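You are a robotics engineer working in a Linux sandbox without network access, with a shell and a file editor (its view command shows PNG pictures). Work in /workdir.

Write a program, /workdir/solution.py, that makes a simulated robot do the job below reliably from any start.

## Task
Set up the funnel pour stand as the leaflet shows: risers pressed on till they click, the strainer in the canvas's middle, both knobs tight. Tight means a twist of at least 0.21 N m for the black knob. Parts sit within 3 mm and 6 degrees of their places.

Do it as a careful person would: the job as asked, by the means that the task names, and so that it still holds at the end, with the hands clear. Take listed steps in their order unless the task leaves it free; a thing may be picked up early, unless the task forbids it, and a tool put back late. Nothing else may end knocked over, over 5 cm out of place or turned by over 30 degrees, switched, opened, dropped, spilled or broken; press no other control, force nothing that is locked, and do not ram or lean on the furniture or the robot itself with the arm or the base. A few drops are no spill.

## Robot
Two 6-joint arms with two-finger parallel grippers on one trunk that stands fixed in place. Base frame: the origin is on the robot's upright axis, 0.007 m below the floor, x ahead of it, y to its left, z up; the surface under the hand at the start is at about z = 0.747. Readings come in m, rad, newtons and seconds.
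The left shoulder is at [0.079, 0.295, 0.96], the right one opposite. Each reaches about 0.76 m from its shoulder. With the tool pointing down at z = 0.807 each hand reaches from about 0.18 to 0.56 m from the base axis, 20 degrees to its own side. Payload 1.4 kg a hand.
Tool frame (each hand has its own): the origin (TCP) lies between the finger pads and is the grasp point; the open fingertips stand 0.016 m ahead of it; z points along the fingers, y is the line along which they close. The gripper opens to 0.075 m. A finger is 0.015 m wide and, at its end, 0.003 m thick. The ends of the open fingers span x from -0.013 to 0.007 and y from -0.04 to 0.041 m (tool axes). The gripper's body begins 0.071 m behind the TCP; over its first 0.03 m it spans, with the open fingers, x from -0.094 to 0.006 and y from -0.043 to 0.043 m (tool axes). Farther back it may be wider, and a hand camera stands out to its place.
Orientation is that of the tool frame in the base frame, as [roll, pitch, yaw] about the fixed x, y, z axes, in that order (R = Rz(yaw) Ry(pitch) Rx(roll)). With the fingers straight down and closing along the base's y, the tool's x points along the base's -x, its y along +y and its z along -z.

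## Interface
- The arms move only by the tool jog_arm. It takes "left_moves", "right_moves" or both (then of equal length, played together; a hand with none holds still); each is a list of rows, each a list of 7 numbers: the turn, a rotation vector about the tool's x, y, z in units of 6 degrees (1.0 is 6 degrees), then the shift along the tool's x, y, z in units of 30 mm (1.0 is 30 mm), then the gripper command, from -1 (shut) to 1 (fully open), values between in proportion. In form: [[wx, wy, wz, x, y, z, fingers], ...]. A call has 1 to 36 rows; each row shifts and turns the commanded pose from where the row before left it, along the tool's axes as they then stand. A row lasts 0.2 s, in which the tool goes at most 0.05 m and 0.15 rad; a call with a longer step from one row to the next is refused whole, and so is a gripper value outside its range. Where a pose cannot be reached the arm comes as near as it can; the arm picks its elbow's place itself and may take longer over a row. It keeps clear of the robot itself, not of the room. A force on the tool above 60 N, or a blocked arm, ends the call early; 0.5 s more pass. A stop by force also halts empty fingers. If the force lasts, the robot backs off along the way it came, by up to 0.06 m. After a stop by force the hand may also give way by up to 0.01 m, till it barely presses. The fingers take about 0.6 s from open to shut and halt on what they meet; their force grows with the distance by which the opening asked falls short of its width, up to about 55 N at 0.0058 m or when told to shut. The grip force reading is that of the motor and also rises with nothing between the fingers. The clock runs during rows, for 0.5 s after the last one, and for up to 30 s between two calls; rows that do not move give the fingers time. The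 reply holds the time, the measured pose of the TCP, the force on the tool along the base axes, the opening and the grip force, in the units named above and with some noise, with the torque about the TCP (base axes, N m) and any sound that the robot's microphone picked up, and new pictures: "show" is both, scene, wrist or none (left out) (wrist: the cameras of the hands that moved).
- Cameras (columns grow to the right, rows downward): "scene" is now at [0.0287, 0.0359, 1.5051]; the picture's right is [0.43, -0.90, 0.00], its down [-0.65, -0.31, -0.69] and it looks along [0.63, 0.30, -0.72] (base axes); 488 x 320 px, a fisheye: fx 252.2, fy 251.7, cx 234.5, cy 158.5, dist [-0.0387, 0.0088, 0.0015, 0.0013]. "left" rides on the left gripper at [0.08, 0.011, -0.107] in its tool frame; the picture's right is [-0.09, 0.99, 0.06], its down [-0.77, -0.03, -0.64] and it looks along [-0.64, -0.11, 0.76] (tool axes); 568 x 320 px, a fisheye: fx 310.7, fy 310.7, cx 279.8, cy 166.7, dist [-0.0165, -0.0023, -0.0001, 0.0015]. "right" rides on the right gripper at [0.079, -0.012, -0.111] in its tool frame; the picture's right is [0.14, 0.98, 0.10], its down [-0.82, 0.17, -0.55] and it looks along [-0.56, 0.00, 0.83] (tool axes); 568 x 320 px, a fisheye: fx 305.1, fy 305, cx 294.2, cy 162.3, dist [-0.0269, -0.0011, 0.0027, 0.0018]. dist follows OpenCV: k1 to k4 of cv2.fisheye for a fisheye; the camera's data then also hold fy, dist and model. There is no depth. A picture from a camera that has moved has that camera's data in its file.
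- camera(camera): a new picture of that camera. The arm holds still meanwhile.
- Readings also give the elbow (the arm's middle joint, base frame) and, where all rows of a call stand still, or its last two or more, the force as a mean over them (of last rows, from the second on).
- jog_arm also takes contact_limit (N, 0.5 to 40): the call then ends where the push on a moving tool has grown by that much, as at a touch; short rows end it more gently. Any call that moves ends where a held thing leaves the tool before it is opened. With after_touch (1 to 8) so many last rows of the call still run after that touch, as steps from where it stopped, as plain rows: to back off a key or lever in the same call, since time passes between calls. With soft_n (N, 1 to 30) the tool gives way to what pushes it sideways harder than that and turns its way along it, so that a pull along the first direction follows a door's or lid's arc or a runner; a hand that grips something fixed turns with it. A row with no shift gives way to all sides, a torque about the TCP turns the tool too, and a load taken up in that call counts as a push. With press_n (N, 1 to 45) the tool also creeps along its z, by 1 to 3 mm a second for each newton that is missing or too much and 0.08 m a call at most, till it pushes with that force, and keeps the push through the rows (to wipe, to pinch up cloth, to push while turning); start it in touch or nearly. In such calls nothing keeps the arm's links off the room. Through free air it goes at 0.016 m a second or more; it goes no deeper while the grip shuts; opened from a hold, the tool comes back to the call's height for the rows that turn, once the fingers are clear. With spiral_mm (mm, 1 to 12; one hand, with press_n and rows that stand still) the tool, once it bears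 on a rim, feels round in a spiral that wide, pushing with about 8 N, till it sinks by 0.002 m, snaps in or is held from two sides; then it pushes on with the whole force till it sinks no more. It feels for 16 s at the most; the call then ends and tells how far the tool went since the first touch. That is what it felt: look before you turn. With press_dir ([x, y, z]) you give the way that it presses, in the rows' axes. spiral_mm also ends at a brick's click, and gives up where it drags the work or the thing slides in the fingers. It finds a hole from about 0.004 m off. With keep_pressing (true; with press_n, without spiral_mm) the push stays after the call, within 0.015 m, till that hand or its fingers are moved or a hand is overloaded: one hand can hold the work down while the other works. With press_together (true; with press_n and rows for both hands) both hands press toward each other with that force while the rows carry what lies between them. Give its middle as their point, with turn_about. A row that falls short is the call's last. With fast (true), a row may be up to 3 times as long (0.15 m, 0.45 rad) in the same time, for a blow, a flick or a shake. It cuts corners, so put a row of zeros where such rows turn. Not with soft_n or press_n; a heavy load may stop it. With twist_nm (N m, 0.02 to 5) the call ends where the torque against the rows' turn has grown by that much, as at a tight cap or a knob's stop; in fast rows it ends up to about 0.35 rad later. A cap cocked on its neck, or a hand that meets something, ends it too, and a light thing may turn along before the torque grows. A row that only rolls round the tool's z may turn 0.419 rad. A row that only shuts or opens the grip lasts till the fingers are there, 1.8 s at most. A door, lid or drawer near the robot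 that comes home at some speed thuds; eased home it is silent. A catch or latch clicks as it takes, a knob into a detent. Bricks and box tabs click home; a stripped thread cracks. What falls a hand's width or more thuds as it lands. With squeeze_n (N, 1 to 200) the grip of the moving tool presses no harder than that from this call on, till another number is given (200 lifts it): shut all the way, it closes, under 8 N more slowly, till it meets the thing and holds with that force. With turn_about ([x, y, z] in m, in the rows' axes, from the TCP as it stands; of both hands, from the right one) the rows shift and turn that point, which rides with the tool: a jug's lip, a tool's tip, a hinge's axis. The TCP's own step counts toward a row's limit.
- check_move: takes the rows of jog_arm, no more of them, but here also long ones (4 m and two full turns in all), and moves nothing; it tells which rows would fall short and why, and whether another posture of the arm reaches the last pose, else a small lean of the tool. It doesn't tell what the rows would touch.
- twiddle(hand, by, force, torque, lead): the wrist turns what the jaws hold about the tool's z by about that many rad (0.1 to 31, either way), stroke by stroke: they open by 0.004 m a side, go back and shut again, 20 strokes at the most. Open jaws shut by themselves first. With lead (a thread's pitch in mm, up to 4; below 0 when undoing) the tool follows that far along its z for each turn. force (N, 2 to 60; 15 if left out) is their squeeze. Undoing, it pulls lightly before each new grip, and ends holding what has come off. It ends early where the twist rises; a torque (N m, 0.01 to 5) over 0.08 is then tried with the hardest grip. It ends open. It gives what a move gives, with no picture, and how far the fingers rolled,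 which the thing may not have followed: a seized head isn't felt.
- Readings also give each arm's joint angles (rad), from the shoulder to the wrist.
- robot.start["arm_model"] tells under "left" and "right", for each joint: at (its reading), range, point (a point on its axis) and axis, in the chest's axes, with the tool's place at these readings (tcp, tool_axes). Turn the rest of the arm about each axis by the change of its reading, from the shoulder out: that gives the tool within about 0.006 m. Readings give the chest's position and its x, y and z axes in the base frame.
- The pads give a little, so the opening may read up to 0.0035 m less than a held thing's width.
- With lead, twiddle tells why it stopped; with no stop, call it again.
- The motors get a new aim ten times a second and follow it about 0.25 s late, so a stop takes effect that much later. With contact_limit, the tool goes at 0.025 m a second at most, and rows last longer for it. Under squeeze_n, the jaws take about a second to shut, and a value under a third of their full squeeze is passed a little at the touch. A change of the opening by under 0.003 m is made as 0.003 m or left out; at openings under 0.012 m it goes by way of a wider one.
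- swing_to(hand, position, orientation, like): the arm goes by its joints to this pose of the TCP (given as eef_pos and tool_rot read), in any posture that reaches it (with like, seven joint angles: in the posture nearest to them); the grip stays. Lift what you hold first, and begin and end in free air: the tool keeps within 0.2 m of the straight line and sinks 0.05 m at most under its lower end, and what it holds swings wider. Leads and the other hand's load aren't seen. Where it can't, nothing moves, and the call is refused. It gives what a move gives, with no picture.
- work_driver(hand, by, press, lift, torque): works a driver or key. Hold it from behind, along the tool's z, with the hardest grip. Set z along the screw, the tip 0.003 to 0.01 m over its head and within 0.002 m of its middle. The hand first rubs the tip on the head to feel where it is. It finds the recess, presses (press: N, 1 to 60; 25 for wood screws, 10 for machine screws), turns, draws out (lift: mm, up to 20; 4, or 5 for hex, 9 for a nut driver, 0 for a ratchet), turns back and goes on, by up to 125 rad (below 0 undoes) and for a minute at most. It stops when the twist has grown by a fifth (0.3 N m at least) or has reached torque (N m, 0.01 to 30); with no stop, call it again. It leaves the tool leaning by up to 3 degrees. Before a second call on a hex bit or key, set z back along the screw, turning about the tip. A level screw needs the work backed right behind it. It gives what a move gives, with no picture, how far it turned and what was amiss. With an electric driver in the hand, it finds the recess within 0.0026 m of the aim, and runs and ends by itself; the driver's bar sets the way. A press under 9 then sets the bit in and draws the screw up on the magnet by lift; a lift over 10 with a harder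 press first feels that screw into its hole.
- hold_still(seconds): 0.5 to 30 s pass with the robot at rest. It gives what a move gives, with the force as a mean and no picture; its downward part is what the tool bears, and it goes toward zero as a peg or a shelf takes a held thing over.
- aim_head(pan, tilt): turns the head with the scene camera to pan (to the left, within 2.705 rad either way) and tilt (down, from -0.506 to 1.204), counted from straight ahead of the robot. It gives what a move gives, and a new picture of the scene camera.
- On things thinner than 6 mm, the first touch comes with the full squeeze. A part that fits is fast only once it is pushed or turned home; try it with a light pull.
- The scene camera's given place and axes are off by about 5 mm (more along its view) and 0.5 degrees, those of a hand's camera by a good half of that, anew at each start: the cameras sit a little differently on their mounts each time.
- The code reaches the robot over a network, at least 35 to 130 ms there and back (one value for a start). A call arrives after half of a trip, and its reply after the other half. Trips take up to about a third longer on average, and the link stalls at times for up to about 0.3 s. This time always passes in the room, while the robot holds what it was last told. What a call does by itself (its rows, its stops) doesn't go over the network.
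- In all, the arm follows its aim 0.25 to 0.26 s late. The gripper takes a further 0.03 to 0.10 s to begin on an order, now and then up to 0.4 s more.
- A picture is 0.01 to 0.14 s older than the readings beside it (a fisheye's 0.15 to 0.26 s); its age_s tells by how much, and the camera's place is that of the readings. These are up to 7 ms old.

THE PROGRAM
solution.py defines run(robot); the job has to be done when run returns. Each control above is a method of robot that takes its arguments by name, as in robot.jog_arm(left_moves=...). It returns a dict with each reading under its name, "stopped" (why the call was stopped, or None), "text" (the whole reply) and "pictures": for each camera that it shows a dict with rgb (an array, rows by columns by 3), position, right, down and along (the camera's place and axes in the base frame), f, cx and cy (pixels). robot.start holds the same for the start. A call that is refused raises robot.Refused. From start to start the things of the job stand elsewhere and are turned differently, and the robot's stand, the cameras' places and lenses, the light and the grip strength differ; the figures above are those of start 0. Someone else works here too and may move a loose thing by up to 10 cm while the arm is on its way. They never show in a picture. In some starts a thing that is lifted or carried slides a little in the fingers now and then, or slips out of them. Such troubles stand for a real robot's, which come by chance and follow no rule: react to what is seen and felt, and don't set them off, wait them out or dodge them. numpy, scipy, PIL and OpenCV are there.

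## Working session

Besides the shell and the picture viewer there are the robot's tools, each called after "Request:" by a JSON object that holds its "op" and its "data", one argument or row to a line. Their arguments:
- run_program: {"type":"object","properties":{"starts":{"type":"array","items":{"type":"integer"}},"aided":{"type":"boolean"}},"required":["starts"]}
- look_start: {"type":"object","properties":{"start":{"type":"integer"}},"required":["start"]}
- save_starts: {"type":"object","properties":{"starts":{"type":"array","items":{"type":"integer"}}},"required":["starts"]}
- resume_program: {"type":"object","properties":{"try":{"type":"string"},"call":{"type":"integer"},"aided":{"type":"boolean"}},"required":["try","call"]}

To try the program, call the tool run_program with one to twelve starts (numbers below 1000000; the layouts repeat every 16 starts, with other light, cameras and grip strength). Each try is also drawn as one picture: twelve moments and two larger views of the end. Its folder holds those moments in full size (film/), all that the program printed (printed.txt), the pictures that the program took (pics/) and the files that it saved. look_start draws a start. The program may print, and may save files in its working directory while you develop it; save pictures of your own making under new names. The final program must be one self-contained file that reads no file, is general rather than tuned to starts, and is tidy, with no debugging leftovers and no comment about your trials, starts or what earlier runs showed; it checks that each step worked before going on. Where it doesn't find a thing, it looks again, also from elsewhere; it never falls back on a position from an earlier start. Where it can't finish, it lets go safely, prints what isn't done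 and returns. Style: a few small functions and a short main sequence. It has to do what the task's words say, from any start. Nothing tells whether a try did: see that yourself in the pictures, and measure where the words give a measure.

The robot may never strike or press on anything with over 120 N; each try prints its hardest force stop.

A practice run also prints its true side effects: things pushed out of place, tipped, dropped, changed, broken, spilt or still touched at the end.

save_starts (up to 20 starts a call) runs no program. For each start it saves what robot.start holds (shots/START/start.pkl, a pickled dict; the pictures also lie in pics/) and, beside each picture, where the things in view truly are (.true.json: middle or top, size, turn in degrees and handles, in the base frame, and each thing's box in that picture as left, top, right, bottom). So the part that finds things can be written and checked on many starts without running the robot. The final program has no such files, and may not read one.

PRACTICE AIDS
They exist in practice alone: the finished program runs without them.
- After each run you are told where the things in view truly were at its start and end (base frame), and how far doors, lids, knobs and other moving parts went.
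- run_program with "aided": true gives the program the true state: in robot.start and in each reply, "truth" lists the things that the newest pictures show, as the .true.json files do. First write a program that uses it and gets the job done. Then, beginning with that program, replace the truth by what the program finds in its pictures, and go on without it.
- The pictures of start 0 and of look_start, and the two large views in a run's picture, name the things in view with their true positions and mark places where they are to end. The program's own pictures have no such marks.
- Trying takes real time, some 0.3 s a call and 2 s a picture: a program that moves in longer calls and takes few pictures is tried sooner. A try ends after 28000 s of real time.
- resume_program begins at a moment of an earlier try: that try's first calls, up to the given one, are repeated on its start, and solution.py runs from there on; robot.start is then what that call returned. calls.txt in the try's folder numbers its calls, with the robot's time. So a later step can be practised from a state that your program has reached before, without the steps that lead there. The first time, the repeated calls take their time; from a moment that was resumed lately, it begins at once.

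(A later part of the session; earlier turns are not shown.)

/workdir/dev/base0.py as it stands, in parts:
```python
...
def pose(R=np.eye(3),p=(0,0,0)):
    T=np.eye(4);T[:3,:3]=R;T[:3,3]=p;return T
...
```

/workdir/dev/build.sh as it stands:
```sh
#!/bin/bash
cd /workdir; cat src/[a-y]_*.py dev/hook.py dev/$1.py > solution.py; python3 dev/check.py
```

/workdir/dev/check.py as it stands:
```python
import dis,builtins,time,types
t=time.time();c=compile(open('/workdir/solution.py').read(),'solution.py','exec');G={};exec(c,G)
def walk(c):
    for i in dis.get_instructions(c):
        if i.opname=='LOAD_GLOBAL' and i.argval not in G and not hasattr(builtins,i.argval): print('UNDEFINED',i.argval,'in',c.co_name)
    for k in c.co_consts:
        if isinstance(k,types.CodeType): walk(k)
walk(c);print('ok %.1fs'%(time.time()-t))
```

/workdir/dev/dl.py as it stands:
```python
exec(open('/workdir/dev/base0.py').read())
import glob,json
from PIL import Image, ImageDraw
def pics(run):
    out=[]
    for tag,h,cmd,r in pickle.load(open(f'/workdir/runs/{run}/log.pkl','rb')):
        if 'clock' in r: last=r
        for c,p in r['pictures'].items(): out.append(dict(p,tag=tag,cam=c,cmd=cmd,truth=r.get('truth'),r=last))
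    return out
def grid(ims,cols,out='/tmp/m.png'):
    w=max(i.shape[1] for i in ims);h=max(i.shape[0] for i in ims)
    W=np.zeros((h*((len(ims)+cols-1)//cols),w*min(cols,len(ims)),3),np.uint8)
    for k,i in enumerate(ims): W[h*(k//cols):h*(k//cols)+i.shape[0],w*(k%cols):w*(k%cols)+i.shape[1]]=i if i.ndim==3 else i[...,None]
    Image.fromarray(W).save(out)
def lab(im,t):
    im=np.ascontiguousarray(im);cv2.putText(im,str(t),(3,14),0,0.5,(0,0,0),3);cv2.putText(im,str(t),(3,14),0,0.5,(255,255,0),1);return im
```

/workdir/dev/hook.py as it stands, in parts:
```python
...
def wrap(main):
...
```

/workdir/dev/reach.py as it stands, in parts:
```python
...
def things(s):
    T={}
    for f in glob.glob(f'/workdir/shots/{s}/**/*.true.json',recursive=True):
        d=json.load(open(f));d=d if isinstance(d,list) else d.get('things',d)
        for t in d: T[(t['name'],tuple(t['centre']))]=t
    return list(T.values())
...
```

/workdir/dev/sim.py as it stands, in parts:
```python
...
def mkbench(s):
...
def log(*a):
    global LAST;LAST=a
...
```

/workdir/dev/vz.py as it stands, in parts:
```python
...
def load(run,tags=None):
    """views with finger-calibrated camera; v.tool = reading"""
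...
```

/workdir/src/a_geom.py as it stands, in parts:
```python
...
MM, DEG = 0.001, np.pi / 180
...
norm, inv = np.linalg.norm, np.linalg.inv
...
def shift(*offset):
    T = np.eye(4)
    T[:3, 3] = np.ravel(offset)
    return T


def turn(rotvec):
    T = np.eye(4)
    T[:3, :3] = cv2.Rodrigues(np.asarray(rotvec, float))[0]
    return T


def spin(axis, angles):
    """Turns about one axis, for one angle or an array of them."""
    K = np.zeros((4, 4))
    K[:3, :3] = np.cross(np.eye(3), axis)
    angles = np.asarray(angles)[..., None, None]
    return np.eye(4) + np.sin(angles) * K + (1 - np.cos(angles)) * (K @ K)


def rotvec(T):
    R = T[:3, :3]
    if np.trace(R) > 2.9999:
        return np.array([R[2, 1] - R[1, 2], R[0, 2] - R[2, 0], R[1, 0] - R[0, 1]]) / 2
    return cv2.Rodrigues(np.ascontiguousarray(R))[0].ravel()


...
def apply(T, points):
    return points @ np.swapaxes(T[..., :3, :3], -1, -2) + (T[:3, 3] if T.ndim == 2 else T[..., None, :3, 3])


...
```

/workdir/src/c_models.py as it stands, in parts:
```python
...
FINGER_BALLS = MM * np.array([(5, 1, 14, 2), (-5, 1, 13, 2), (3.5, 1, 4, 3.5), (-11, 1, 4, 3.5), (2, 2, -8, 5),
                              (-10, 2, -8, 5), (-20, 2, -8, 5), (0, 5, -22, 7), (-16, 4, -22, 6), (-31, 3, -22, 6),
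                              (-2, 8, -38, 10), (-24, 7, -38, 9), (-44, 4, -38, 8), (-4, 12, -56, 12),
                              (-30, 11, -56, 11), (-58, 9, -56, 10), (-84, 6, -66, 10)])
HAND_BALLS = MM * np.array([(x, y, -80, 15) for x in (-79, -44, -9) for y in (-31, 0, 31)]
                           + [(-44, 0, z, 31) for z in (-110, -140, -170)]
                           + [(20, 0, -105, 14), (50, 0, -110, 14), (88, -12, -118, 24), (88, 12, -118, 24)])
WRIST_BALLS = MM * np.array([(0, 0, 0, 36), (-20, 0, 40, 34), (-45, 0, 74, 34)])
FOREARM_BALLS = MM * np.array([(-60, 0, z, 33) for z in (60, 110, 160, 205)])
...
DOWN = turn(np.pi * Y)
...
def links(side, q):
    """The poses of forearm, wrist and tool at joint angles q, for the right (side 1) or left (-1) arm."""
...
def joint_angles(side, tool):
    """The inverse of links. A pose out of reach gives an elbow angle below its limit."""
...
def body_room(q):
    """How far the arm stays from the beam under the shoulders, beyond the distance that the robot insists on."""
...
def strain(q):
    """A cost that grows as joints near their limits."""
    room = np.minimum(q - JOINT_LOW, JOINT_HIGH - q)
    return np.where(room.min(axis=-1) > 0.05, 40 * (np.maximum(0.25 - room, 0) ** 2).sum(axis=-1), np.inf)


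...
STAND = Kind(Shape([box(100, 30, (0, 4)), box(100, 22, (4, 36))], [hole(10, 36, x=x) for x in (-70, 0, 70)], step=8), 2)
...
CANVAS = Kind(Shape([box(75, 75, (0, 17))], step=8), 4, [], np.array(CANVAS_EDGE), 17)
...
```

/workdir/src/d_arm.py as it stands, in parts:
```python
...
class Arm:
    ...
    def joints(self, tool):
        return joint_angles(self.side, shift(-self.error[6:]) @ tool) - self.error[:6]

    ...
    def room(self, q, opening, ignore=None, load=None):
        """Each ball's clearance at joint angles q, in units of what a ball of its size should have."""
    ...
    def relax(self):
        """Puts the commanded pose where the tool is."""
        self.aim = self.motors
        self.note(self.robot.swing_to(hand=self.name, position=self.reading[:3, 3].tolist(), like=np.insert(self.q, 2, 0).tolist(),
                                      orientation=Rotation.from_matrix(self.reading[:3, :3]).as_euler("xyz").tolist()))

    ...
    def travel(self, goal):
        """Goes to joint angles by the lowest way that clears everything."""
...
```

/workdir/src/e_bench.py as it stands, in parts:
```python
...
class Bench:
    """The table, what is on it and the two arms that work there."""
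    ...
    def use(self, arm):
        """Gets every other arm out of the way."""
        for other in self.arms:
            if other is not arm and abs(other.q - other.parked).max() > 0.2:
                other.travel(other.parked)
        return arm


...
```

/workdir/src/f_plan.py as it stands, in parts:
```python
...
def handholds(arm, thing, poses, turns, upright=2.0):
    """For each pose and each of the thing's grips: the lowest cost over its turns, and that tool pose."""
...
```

```bash
cd /workdir && cat > /tmp/s.py <<'E'
import sys
exec(open('/workdir/dev/sim.py').read())
def why(b,th,pose):
    o=''
    for arm in b.arms:
        T=(pose@th.kind.spins[:,None]@th.kind.grips).reshape(-1,4,4);T=T[T[:,2,2]<.01]
        Q=[arm.joints(M) for M in (T,T@shift(-BACK*Z),shift(LIFT*Z)@T)];f=[np.isfinite(strain(q)) for q in Q];F=f[0]&f[1]&f[2]
        o+=f' | {arm.name} ik {f[0].sum()}/{F.sum()}'
        if F.any():
            r=np.hstack([arm.room(q[F],th.kind.width+.016,th) for q in Q]);k=r.min(1).argmax();o+=f' room {r[k].min():.2f} ball {divmod(int(r[k].argmin()),r.shape[1]//3)} z {T[F][k][:3,2]}'
    return o
for s in range(16):
    b=mkbench(s)
    for th in b.things[1:]:
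        if th.kind is STAND: continue
        if not any(np.isfinite(handholds(a,th,th.pose[None],th.kind.spins)[0]).any() for a in b.arms):
            print(s,th.name,th.centre,th.pose[:3,2],why(b,th,th.pose))
    th=[t for t in b.things if t.kind is CANVAS][0]
    print(s,'   put canvas',why(b,th,b.pan.pose@shift(.0335*Z)))
print(len(HAND_BALLS),len(FINGER_BALLS))
E
python3 /tmp/s.py
```

```text
0    put canvas  | right ik 109/102 room -0.14 ball (1, 57) z [ 0.97  0.02 -0.24] | left ik 32/26 room -0.77 ball (1, 57) z [ 0.93  0.28 -0.23]
1 square post [0.23 0.21 0.75] [ 0.02 -1.    0.  ]  | right ik 37/27 room -0.97 ball (0, 57) z [-0.01  0.79 -0.61] | left ik 66/60 room -0.95 ball (2, 57) z [-0.01  0.71 -0.71]
1 yellow riser [ 0.67 -0.31  0.75] [-0.45  0.89 -0.02]  | right ik 139/128 room -0.15 ball (0, 17) z [ 0.3  -0.01 -0.96] | left ik 0/0
1    put canvas  | right ik 56/50 room -0.41 ball (0, 3) z [-0.1   0.96 -0.24] | left ik 61/55 room -0.41 ball (0, 5) z [ 0.1  -0.96 -0.24]
2 square post [0.54 0.31 0.76] [-0.16 -0.99  0.  ]  | right ik 0/0 | left ik 59/52 room -2.28 ball (2, 33) z [ 0.14  0.86 -0.5 ]
2 yellow riser [ 0.7  -0.21  0.76] [-0.62 -0.79 -0.02]  | right ik 94/90 room -0.47 ball (0, 14) z [ 0.49  0.63 -0.59] | left ik 0/0
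2    put canvas  | right ik 117/97 room -0.34 ball (0, 8) z [ 0.97 -0.03 -0.24] | left ik 95/77 room -0.34 ball (0, 8) z [ 0.97 -0.03 -0.24]
3 square post [0.33 0.34 0.75] [ 0.05 -1.    0.  ]  | right ik 58/58 room -2.23 ball (2, 33) z [-0.04  0.79 -0.61] | left ik 63/57 room -2.38 ball (2, 16) z [-0.01  0.26 -0.97]
3    put canvas  | right ik 71/57 room -0.41 ball (0, 3) z [ 0.02  0.97 -0.24] | left ik 44/40 room -0.41 ball (0, 5) z [-0.02 -0.97 -0.24]
4 yellow riser [ 0.65 -0.34  0.75] [-0.42 -0.91 -0.02]  | right ik 151/142 room -0.15 ball (0, 34) z [ 0.29  0.02 -0.96] | left ik 0/0
4    put canvas  | right ik 89/65 room -0.09 ball (0, 23) z [ 0.96 -0.12 -0.24] | left ik 87/66 room -0.09 ball (0, 23) z [ 0.96 -0.12 -0.24]
5 yellow riser [ 0.2  -0.01  0.75] [ 0.44  0.9  -0.02]  | right ik 104/92 room -0.30 ball (0, 57) z [-0.35 -0.14 -0.93] | left ik 178/163 room -0.30 ball (0, 57) z [-0.35 -0.14 -0.93]
5 yellow riser [ 0.2  -0.31  0.75] [-0.87 -0.5  -0.02]  | right ik 288/257 room 0.02 ball (0, 5) z [-0.32 -0.18 -0.93] | left ik 104/91 room -2.03 ball (0, 5) z [ 0.03 -0.54 -0.84]
5 black knob [ 0.19 -0.1   0.74] [0. 0. 1.]  | right ik 77/73 room -0.40 ball (2, 57) z [-0.49 -0.08 -0.87] | left ik 67/62 room -0.40 ball (2, 57) z [-0.49 -0.08 -0.87]
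5    put canvas  | right ik 68/55 room -0.41 ball (0, 3) z [-0.12  0.96 -0.24] | left ik 51/42 room -0.37 ball (0, 44) z [ 0.9   0.37 -0.23]
6 square post [0.33 0.46 0.75] [ 0.28 -0.96  0.  ]  | right ik 0/0 | left ik 59/54 room -0.78 ball (0, 43) z [ 0.07 -0.25 -0.97]
6 yellow riser [ 0.65 -0.12  0.75] [-0.57  0.82 -0.02]  | right ik 143/128 room -0.27 ball (0, 17) z [ 0.36 -0.08 -0.93] | left ik 42/42 room -1.73 ball (0, 33) z [ 0.71 -0.48 -0.51]
6    put canvas  | right ik 97/94 room -0.37 ball (0, 6) z [ 0.82  0.52 -0.23] | left ik 39/34 room -0.37 ball (0, 6) z [ 0.82  0.52 -0.23]
7 yellow riser [ 0.69 -0.26  0.76] [-0.31  0.95 -0.02]  | right ik 128/111 room -1.48 ball (0, 17) z [ 0.52  0.01 -0.86] | left ik 0/0
7 black knob [ 0.76 -0.43  0.75] [0. 0. 1.]  | right ik 2/2 room -2.04 ball (0, 14) z [ 0.84 -0.19 -0.5 ] | left ik 0/0
7    put canvas  | right ik 56/42 room -0.21 ball (0, 2) z [ 0.95  0.19 -0.24] | left ik 112/94 room -0.09 ball (0, 40) z [ 0.95  0.19 -0.24]
8    put canvas  | right ik 51/44 room -0.44 ball (1, 2) z [ 0.95 -0.23 -0.23] | left ik 115/98 room -0.37 ball (0, 44) z [ 0.93  0.29 -0.23]
9 yellow riser [ 0.68 -0.2   0.76] [ 0.57 -0.82 -0.02]  | right ik 98/84 room -0.24 ball (0, 17) z [ 0.34 -0.06 -0.94] | left ik 0/0
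9    put canvas  | right ik 89/67 room -0.09 ball (0, 23) z [ 0.93  0.27 -0.24] | left ik 97/77 room -0.09 ball (0, 40) z [ 0.93  0.27 -0.24]
10 black knob [ 0.78 -0.25  0.75] [0. 0. 1.]  | right ik 2/2 room -2.04 ball (0, 14) z [ 0.86 -0.09 -0.5 ] | left ik 0/0
10    put canvas  | right ik 104/77 room -0.09 ball (0, 23) z [ 0.95  0.22 -0.24] | left ik 95/73 room -0.09 ball (0, 23) z [ 0.95  0.22 -0.24]
11    put canvas  | right ik 76/60 room -0.79 ball (0, 3) z [-0.31  0.92 -0.23] | left ik 42/36 room -0.41 ball (0, 5) z [ 0.05 -0.97 -0.24]
12    put canvas  | right ik 71/57 room -0.56 ball (0, 26) z [ 0.5   0.84 -0.21] | left ik 113/95 room -0.56 ball (0, 3) z [ 0.84 -0.5  -0.21]
13 primed canvas [0.45 0.3  0.78] [0. 0. 1.]  | right ik 94/92 room -0.06 ball (1, 57) z [ 0.79  0.58 -0.21] | left ik 38/32 room 0.00 ball (1, 57) z [ 0.79  0.58 -0.21]
13 square post [0.23 0.31 0.75] [-0. -1.  0.]  | right ik 70/46 room -0.85 ball (0, 57) z [ 0.    0.61 -0.79] | left ik 107/91 room -0.78 ball (2, 57) z [-0.   -0.61 -0.79]
13    put canvas  | right ik 72/49 room -0.41 ball (0, 3) z [ 0.    0.97 -0.24] | left ik 56/42 room -0.41 ball (0, 5) z [-0.   -0.97 -0.24]
14 primed canvas [0.51 0.32 0.78] [0. 0. 1.]  | right ik 63/63 room -0.08 ball (0, 5) z [ 0.19  0.95 -0.24] | left ik 28/24 room -0.23 ball (0, 29) z [ 0.87 -0.43 -0.23]
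14 yellow riser [ 0.21 -0.2   0.75] [-0.39  0.92 -0.02]  | right ik 240/195 room -0.12 ball (0, 17) z [-0.28  0.   -0.96] | left ik 96/82 room -0.70 ball (0, 57) z [-0.12 -0.35 -0.93]
14    put canvas  | right ik 68/52 room -0.47 ball (1, 57) z [ 0.94 -0.23 -0.24] | left ik 41/35 room -1.07 ball (0, 28) z [ 0.28 -0.94 -0.21]
15 yellow riser [ 0.65 -0.33  0.76] [-0.05  1.   -0.02]  | right ik 145/132 room -0.22 ball (0, 16) z [ 0.26 -0.   -0.97] | left ik 0/0
15    put canvas  | right ik 92/72 room -0.79 ball (0, 3) z [-0.14  0.96 -0.23] | left ik 40/34 room -1.07 ball (0, 28) z [ 0.39 -0.89 -0.21]
16 17
```

```bash
cd /workdir && cat dev/e8.py dev/e9.py dev/selfc.py; python3 - <<'E'
import pickle,collections,re
for r in ('011_start3','012_start3','014_start3','015_start3'):
    L=pickle.load(open(f'/workdir/runs/{r}/log.pkl','rb'))
    C=[e for e in L if e['n']=='check_move'];print(r,len(C))
    for t,n in collections.Counter(re.sub(r'-?[\d.]+','#',e['r']['text']) for e in C).most_common(4):print(n,t[:400])
E
```

```text
def main(robot):
    bench = Bench(robot)
    bench.use(None)
    rng = np.random.default_rng(0); out = []
    for arm in bench.arms:
        arm.relax(); A = links(arm.side, arm.aim)[2]; n = 0
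        while n < 450:
            q = rng.uniform([-1.2, -0.6, 0.35, -1.5, 0.08, -2.0], [1.7, 1.6, 2.9, 1.5, 3.06, 2.0])
            T = links(arm.side, q)[2]
            if not (0.75 < T[2, 3] < 1.05 and T[0, 3] > 0.15 and T[2, 2] < 0.1): continue
            n += 1; D = inv(A) @ T
            r = robot.r.check_move(**{arm.name + '_moves': [np.r_[rotvec(D) / 6 / DEG, D[:3, 3] / 0.03, 1].tolist()]})
            out.append((arm.side, q, r['text']))
    pickle.dump(out, open('chk.pkl', 'wb'))
run = wrap(main)

def main(robot):
    robot.start['pictures'] = {h: robot.camera(camera=h)['pictures'][h] for h in ('left', 'right')}
    bench = Bench(robot); arm = bench.arms[0]; arm.mount = np.array([[0.09565894026938448, -0.7976985219695527, -0.5954125302179851, 0.08548092945197695], [0.9951444752288492, 0.062431331862587494, 0.07634913365222201, -0.005880003456147191], [-0.02377499880203357, -0.5998738591149432, 0.7998072696906248, -0.11009967264531229], [0.0, 0.0, 0.0, 1.0]])
    P = bench.pan.pose = true_pose([t for t in STATE['truth'] if t['name'] == 'drip pan'][0], PAN); bench.table = P[2, 3]
    q = arm.q.copy()
    def show(tag):
        v, F, s, I = sight_pan(bench, arm, 50); true = P @ inv(F) @ arm.tool
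        print(tag, arm.q, round(s, 2), (gap(arm.tool, true) * 1000).round())
    show('start'); arm.relax(); robot.hold_still(seconds=1); show('relaxed')
    for j, d in [(0, .06)] * 4 + [(0, -.08)] * 5 + [(0, .16)] + [(5, .5)] * 2 + [(5, -1.0), (1, -.15), (1, .15)]:
        q[j] += d; arm.follow([q]); show(j)
run = wrap(main)
exec(open('/workdir/dev/vz.py').read())
D=pickle.load(open('runs/012_start3/chk.pkl','rb'))
S=np.array([d[0] for d in D]);Q=np.array([d[1] for d in D]);bad=np.array(['no clear' in d[2] for d in D]);good=np.array(['every' in d[2] for d in D])
F=[np.array([links(1,q)[k] for s,q in zip(S,Q)]) for k in range(3)]
G=lambda *a:np.array(list(itertools.product(*a)))*MM
pts={'tool':(F[2],G((-90,-44,0,50,90,130),(0,),(-200,-160,-120,-80,-40,0))),'wrist':(F[1],G((-60,0),(0,),(0,74))),'fore':(F[0],G((-60,0),(0,),(0,120,200)))}
U=shift(.06,-.3,.96)@spin(Z,Q[:,0])@shift(.02*X)@spin(Y,Q[:,1])
ref={'base':(np.array([np.eye(4)]*len(Q)),G((-100,0,60),range(-400,101,100),range(660,1300,75))),'upper':(U,G((0,),(0,),(0,66,132,200,264))),'fore':(F[0],G((-60,-30,0),(0,),(0,60,120,180,245)))}
feat=[];names=[]
for a,(T,p) in pts.items():
  for b,(W,w) in ref.items():
    d=norm(apply(T,p)[:,:,None]-apply(W,w)[:,None],axis=-1);feat.append(d.reshape(len(Q),-1));names+=[(a,x*1e3,b,y*1e3) for x in p for y in w]
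feat=np.hstack(feat);th=feat[good].min(0);left=bad.copy();print(left.sum())
for k in range(9):
    n=(feat[left]<th).sum(0);i=n.argmax();print(n[i],names[i],round(th[i],3));left&=~(feat[:,i]<th[i])
for q,d in zip(Q[left],np.array([d[2] for d in D])[left]): print(q.round(1),d[45:130])
011_start3 0
012_start3 0Traceback (most recent call last):
  File "<stdin>", line 3, in <module>
FileNotFoundError: [Errno 2] No such file or directory: '/workdir/runs/014_start3/log.pkl'
```

```bash
cd /workdir && cat > dev/e12.py <<'E'
def main(robot):
    bench = Bench(robot)
    rng = np.random.default_rng(0); out = []
    for arm in bench.arms:
        bench.use(arm).travel(arm.joints(shift(0.36,-0.25*arm.side,0.92)@DOWN))
        arm.relax(); A = links(arm.side, arm.aim)[2]; n = 0
        while n < 300:
            T = shift(0.36, -rng.uniform(-0.05, 0.42) * arm.side, rng.choice([0.755, 0.77, 0.80, 0.84])) @ turn(np.r_[rng.normal(0, .45, 2), 0]) @ spin(Z, rng.uniform(-3.14, 3.14)) @ DOWN
            Ts = np.array([shift(-0.006 * k * X) @ T for k in range(35)]); q = joint_angles(arm.side, Ts)
            if not np.isfinite(strain(q[:30])).all(): continue
            n += 1; P = np.concatenate([A[None], Ts])
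            r = robot.r.check_move(**{arm.name + '_moves': [np.r_[rotvec(D) / 6 / DEG, D[:3, 3] / 0.03, 0.3].tolist() for D in inv(P[:-1]) @ P[1:]]})
            out.append((arm.side, q, r['text']))
    pickle.dump(out, open('chk.pkl', 'wb'))
run = wrap(main)
E
dev/build.sh e12
```

```text
ok 0.5s
```

Request:
{"op": "run_program", "data": {
  "starts": [2],
  "aided": true
}}

```text
start 2: the program ran to its end; ended at 62 s after 606 calls; force stops 0; side effects: none; picture: runs/018_start2/film.png
truly, at the start (base frame, m): drip pan middle [0.591, 0.04, 0.766], turned 88.0 degrees; primed canvas middle [0.595, 0.316, 0.794], turned 83.0 degrees; pink strainer middle [0.535, -0.452, 0.762], turned 41.0 degrees; square post middle [0.399, 0.198, 0.759], turned 81.0 degrees; square post middle [0.538, 0.314, 0.759], turned 81.0 degrees; oak bridge middle [0.416, -0.071, 0.768], turned 76.0 degrees; purple funnel middle [0.41, -0.302, 0.782], turned 19.0 degrees; white funnel middle [0.723, -0.312, 0.782], turned -8.0 degrees; teal funnel middle [0.341, -0.282, 0.782], turned -96.0 degrees; yellow riser middle [0.504, -0.305, 0.764], turned 62.0 degrees; yellow riser middle [0.7, -0.214, 0.764], turned -128.0 degrees; yellow riser middle [0.499, -0.378, 0.764], turned -177.0 degrees; yellow riser middle [0.405, -0.43, 0.764], turned -156.0 degrees; black knob middle [0.518, -0.212, 0.757], turned -149.0 degrees; black knob middle [0.325, -0.182, 0.757], turned -24.0 degrees; wooden trestle middle [0.43, -0.064, 0.756], turned -96.0 degrees
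truly, at the end (base frame, m): drip pan middle [0.591, 0.04, 0.766], turned 88.0 degrees; primed canvas middle [0.595, 0.316, 0.794], turned 83.0 degrees; pink strainer middle [0.535, -0.452, 0.762], turned 41.0 degrees; square post middle [0.399, 0.198, 0.759], turned 81.0 degrees; square post middle [0.538, 0.314, 0.759], turned 81.0 degrees; oak bridge middle [0.416, -0.071, 0.768], turned 76.0 degrees; purple funnel middle [0.41, -0.302, 0.782], turned 19.0 degrees; white funnel middle [0.723, -0.312, 0.782], turned -8.0 degrees; teal funnel middle [0.341, -0.282, 0.782], turned -96.0 degrees; yellow riser middle [0.504, -0.305, 0.764], turned 62.0 degrees; yellow riser middle [0.7, -0.214, 0.764], turned -128.0 degrees; yellow riser middle [0.499, -0.378, 0.764], turned -177.0 degrees; yellow riser middle [0.405, -0.43, 0.764], turned -156.0 degrees; black knob middle [0.518, -0.212, 0.757], turned -149.0 degrees; black knob middle [0.325, -0.182, 0.757], turned -24.0 degrees; wooden trestle middle [0.43, -0.064, 0.756], turned -96.0 degrees
```

```bash
cd /workdir && python3 - <<'E'
import pickle,collections,re
D=pickle.load(open('/workdir/runs/018_start2/chk.pkl','rb'))
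c=collections.defaultdict(list)
for d in D:c[re.sub(r'-?[\d.]+','#',d[2])[:150]].append(d[2])
for k,v in sorted(c.items(),key=lambda x:-len(x[1]))[:7]:print(len(v),v[0][:500])
E
```

```text
32 right hand would fall short: row 27, 28, 29, 30, 31, 32, 33, 34, 35 (row 27: the arm would meet the robot's body; short by 0.005 m and 0.0 rad; no clear posture reaches the last pose from here)
25 left hand would fall short: row 27, 28, 29, 30, 31, 32, 33, 34, 35 (row 27: the arm would meet the robot's body; short by 0.004 m and 0.0 rad; no clear posture reaches the last pose from here)
22 left hand would fall short: row 26, 27, 28, 29, 30, 31, 32, 33, 34, 35 (row 26: the arm would meet the robot's body; short by 0.007 m and 0.0 rad; no clear posture reaches the last pose from here)
21 left hand would fall short: row 28, 29, 30, 31, 32, 33, 34, 35 (row 28: the arm would meet the robot's body; short by 0.005 m and 0.0 rad; no clear posture reaches the last pose from here)
19 right hand would fall short: row 28, 29, 30, 31, 32, 33, 34, 35 (row 28: the arm would meet the robot's body; short by 0.003 m and 0.0 rad; no clear posture reaches the last pose from here)
19 right hand would fall short: row 29, 30, 31, 32, 33, 34, 35 (row 29: the arm would meet the robot's body; short by 0.007 m and 0.0 rad; no clear posture reaches the last pose from here)
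19 left hand would fall short: row 30, 31, 32, 33, 34, 35 (row 30: the arm would meet the robot's body; short by 0.006 m and 0.0 rad; no clear posture reaches the last pose from here)
```

```bash
cd /workdir && cat > dev/selfc2.py <<'E'
exec(open('/workdir/dev/vz.py').read())
import re
np.set_printoptions(precision=1,suppress=True,linewidth=200)
D=pickle.load(open('runs/018_start2/chk.pkl','rb'));Q=[]
for s,q,t in D:
    m=re.search(r"\(row (\d+): the arm would meet the robot's body; short by ([\d.]+)",t)
    if m and int(m[1])>3 and float(m[2])<.012:
        k=int(m[1])-1;Q.append(q[k]+(q[k-1]-q[k])*float(m[2])/.006)
Q=np.array(Q);print(len(Q),'old',np.percentile(body_room(Q)*1e3,[0,5,25,50,75,95,100]))
F,W,T=links(1,Q);print('x',np.percentile(T[:,0,3]*1e3,[0,5,25,50,75,95,100]))
rng=np.random.default_rng(0)
def room(x,all=False):
    B=x[1:].reshape(-1,4)*MM;B=np.vstack([B,B*[1,-1,1,1]])
    c=apply(T,B[:,:3]);d=abs(c-[0,0,x[0]*MM])-[.119,.371,.04]
    r=(norm(np.maximum(d,0),axis=-1)+np.minimum(d.max(-1),0)-B[:,3])*1e3
    return r if all else r.min(1)
x0=np.r_[824,96,12,-128,45,-44,0,-166,62,-44,0,-110,60,-80,30,-80,40,-5,30,-80,40,0,30,-30,40,0,25,0,30]
best=min((least_squares(lambda x:np.r_[room(x),(x-x0)/30],x0+rng.normal(0,8,len(x0)),loss='soft_l1') for _ in range(12)),key=lambda r:r.cost)
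x=best.x;print(x[0],x[1:].reshape(-1,4),np.bincount(room(x,1).argmin(1)%7),np.percentile(room(x),[0,5,25,50,75,95,100]))
E
python3 dev/selfc2.py
```

```text
592 old [-46.3 -26.  -11.6  -3.5   4.   14.3  32.9]
x [159.  182.  204.  226.  261.3 302.5 344. ]
801.4052500151794 [[ 108.5   13.9 -123.2   39. ]
 [ -44.7   -0.2 -178.2   74.3]
 [ -44.     0.  -110.    60. ]
 [ -85.    53.   -61.5   58.3]
 [  -2.8   51.4  -56.2   60.1]
 [  -9.7   35.7  -23.    67.5]
 [  -3.3   33.6    7.2   57.1]] [137  14   0 127 134  76 104] [-26.3  -9.2  -1.9   0.    1.9  11.3  51.4]
```

```bash
cd /workdir && python3 - <<'E'
s=open('dev/selfc2.py').read()
s=s[:s.index('def room')]+'''
def room(x,all=False):
    B=x[4:].reshape(-1,4)*MM;B=np.vstack([B,B*[1,-1,1,1]])
    c=apply(T,B[:,:3]);d=abs(c-[0,0,x[0]*MM])-x[1:4]*MM
    r=(norm(np.maximum(d,0),axis=-1)+np.minimum(d.max(-1),0)-B[:,3])*1e3
    return r if all else r.min(1)
x0=np.r_[830,150,400,60,96,12,-128,20,-44,0,-166,35,-44,0,-110,35,-80,45,-70,15,-5,45,-65,15,0,40,10,5]
R=sorted((least_squares(lambda x:np.r_[room(x),(x-x0)/30],x0+rng.normal(0,8,len(x0)),loss='soft_l1') for _ in range(16)),key=lambda r:r.cost)
for b in R[:2]:
  x=b.x;print(b.cost,x[:4],x[4:].reshape(-1,4),np.bincount(room(x,1).argmin(1)%6),np.percentile(room(x),[0,1,5,25,50,75,95,99,100]))
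'''
open('dev/selfc2.py','w').write(s)
E
python3 dev/selfc2.py
```

```text
592 old [-46.3 -26.  -11.6  -3.5   4.   14.3  32.9]
x [159.  182.  204.  226.  261.3 302.5 344. ]
1116.7481079477934 [826.3 154.3 426.6  27.6] [[  91.4  -14.3 -122.2   17.6]
 [ -40.4    0.  -177.6   41.6]
 [ -56.4  -34.5  -58.3   40.4]
 [ -83.5   48.9  -61.9   26.8]
 [  -2.8   49.8  -54.3   25.8]
 [  -4.2   32.8   -5.7   28.3]] [124  17  35 111 180 125] [-17.3  -9.6  -5.3  -1.3  -0.    1.3   4.8  20.9  49.2]
1143.727008349044 [826.  151.7 427.3  27. ] [[  92.5   14.1 -122.4   19.3]
 [ -42.5   -0.  -179.9   42.8]
 [ -64.2   14.7  -81.9   47.4]
 [ -80.8   45.5  -60.8   33.2]
 [  -2.8   50.5  -54.6   27.9]
 [  -5.    32.2   -6.3   31.9]] [127  17   8 128 175 137] [-17.8 -10.1  -5.   -1.4   0.    1.4   4.7  21.   49.6]
```

```bash
cd /workdir && python3 - <<'E'
s=open('dev/selfc2.py').read()
s=s[:s.index('def room')]+'''
fg=FINGER_BALLS+[0,.0375,0,0]
def room(x,all=False):
    B=np.vstack([HAND_BALLS[:14],x[5:9]*MM,x[5:9]*MM*[1,-1,1,1],fg,fg*[1,-1,1,1]])
    c=np.concatenate([apply(T,B[:,:3]),apply(W,WRIST_BALLS[:,:3]),apply(F,FOREARM_BALLS[:,:3])],1);d=abs(c-[0,0,x[0]*MM])-x[1:4]*MM
    r=(norm(np.maximum(d,0),axis=-1)+np.minimum(d.max(-1),0)-np.r_[B[:,3],WRIST_BALLS[:,3],FOREARM_BALLS[:,3]])*1e3-x[4]
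    return r if all else r.min(1)
x0=np.r_[826,154,427,28,15,82,12,-116,14]
b=least_squares(lambda x:np.r_[room(x),(x-x0)/10],x0,loss='soft_l1')
x=b.x;r=room(x);k=room(x,1).argmin(1);print(b.cost,x,np.percentile(r,[0,1,5,25,50,75,95,99,100]))
for i in np.unique(k):print(i,(k==i).sum(),np.percentile(r[k==i],[0,50,100]))
for i in np.flatnonzero(r>10):print(r[i].round(),T[i,:3,3]*1e3,T[i,:3,2],T[i,:3,0],Q[i])
'''
open('dev/selfc2.py','w').write(s)
E
python3 dev/selfc2.py
```

```text
592 old [-46.3 -26.  -11.6  -3.5   4.   14.3  32.9]
x [159.  182.  204.  226.  261.3 302.5 344. ]
1557.9274810889906 [ 825.7  179.6  439.    38.   -10.7   84.1   12.  -117.7   10.9] [-14.1  -9.3  -5.5  -1.9  -0.    2.5   8.3  19.   48.1]
0 1 [-1.4 -1.4 -1.4]
2 6 [-3.6  0.5  2.3]
3 1 [1. 1. 1.]
6 4 [-6.6 -0.9 10.5]
8 8 [-7.7 -3.8  8.8]
9 3 [-8.  -4.1  1.1]
10 4 [-7.7 -6.2 -4.5]
11 14 [-10.   -4.5  -1.2]
12 7 [-12.6  -6.    0.1]
13 6 [-2.9 -0.9  2.3]
14 54 [-14.1  -2.8  18.3]
15 65 [-3.7  1.3  8.5]
16 28 [-4.8 -2.3  2.7]
17 2 [-3.6 -3.2 -2.8]
18 5 [-2.4 -1.1  0.4]
19 5 [-2.  -1.2 -0.9]
20 10 [-2.9 -0.6  2.2]
22 4 [-1.9 -1.5  1.3]
23 19 [-3.8 -1.2  2.7]
24 3 [2.6 3.5 5.3]
25 3 [3.3 5.1 5.9]
26 26 [-2.9 -0.8 42.8]
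27 3 [-0.1  3.8  4.5]
28 6 [0.2 3.6 7.7]
29 64 [-5.2  0.3 48.1]
30 1 [4.5 4.5 4.5]
31 12 [ 3.   7.1 11.8]
32 65 [0.7 5.8 9.7]
33 18 [-5.3 -2.3 15.8]
34 5 [-3.3 -1.   2.1]
35 5 [-3.  -1.8 -0.9]
37 17 [-3.5 -1.1 20.8]
39 5 [-1.9 -0.5  5.6]
40 14 [-3.6 -0.4  2.5]
42 4 [-1.8  3.   4.5]
43 25 [-4.8 -0.5  3.2]
46 49 [-3.9 -0.3 36.2]
47 3 [-2.9  2.2  6.9]
48 5 [ 4.5  6.1 10.1]
49 12 [ 2.3  6.3 10.2]
50 1 [1.7 1.7 1.7]
48.0 [ 248. -293.  840.] [ 0.2 -0.3 -0.9] [-0.9 -0.3 -0.1] [ 0.4 -0.1  2.6  0.6  2.   0.1]
10.0 [225.  -43.7 755. ] [-0.3 -0.1 -0.9] [ 0.2 -1.   0. ] [ 1.   0.8  1.7  0.9  1.4 -0.8]
14.0 [ 231.  -323.8  840. ] [ 0.3 -0.7 -0.7] [-0.9 -0.  -0.4] [ 0.5 -0.   2.6  0.6  2.4  0.7]
33.0 [ 251.  -271.1  840. ] [ 0.5 -0.1 -0.9] [-0.8 -0.4 -0.4] [ 0.4 -0.4  2.8  0.3  1.9 -0. ]
10.0 [ 248.  -295.2  840. ] [ 0.5  0.6 -0.6] [-0.6  0.8  0.2] [-0.8  0.1  2.7  0.4  0.7  0.2]
16.0 [ 201.  -272.5  840. ] [-0.2  0.5 -0.8] [-1.   0.1  0.2] [-0.3  0.2  2.4  0.9  1.1 -0.2]
10.0 [264.   28.8 840. ] [ 0.3  0.2 -0.9] [ 0.6 -0.8  0. ] [ 1.2  0.4  2.   0.5  1.8 -1. ]
19.0 [ 218.  -274.7  800. ] [ 0.1 -0.1 -1. ] [-0.9 -0.3 -0.1] [ 0.3 -0.1  2.7  0.4  1.7 -0.1]
21.0 [ 209.  -317.1  840. ] [ 0.1 -0.5 -0.9] [-1.   0.2 -0.2] [ 0.3 -0.1  2.6  0.7  2.1  0.6]
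43.0 [ 239.  -250.8  840. ] [ 0.3  0.3 -0.9] [-0.9 -0.3 -0.3] [ 0.1 -0.3  2.7  0.5  1.3 -0.2]
10.0 [ 270.  -419.8  800. ] [ 0.1 -0.  -1. ] [0.7 0.7 0.1] [-0.8  0.1  2.6  0.4  1.5  1.6]
18.0 [ 251.  -256.4  840. ] [ 0.6  0.1 -0.8] [-0.7 -0.4 -0.6] [ 0.3 -0.6  2.9  0.2  1.7 -0.1]
12.0 [262.  -57.5 800. ] [-0.   0.5 -0.8] [ 0.6 -0.7 -0.4] [ 0.8  0.2  2.5  0.   1.2 -1.3]
10.0 [ 231.  -257.1  755. ] [-0.4  0.3 -0.9] [0.3 0.9 0.2] [-0.2  0.5  2.4  0.6  1.3  1.6]
36.0 [ 234.  -251.4  840. ] [ 0.1  0.5 -0.9] [-0.9  0.3  0.1] [-0.2  0.   2.5  0.6  1.   0.1]
23.0 [ 216.  -235.8  800. ] [ 0.2  0.  -1. ] [-1.   0.1 -0.2] [ 0.3 -0.2  2.8  0.3  1.6  0.4]
```

```bash
cd /workdir && grep -h ">" runs/01[0-3]*/log.txt | sed 's/^.*   > //' | sed -E 's/-?[0-9.]+/#/g' | sort | uniq -c | sort -rn | cut -c1-420 | head -12
```

```text
      2 jog_arm left hand out of reach, approached as far as the arm can: row # (row #: the arm would meet the robot's body; short by # m and # rad)
```

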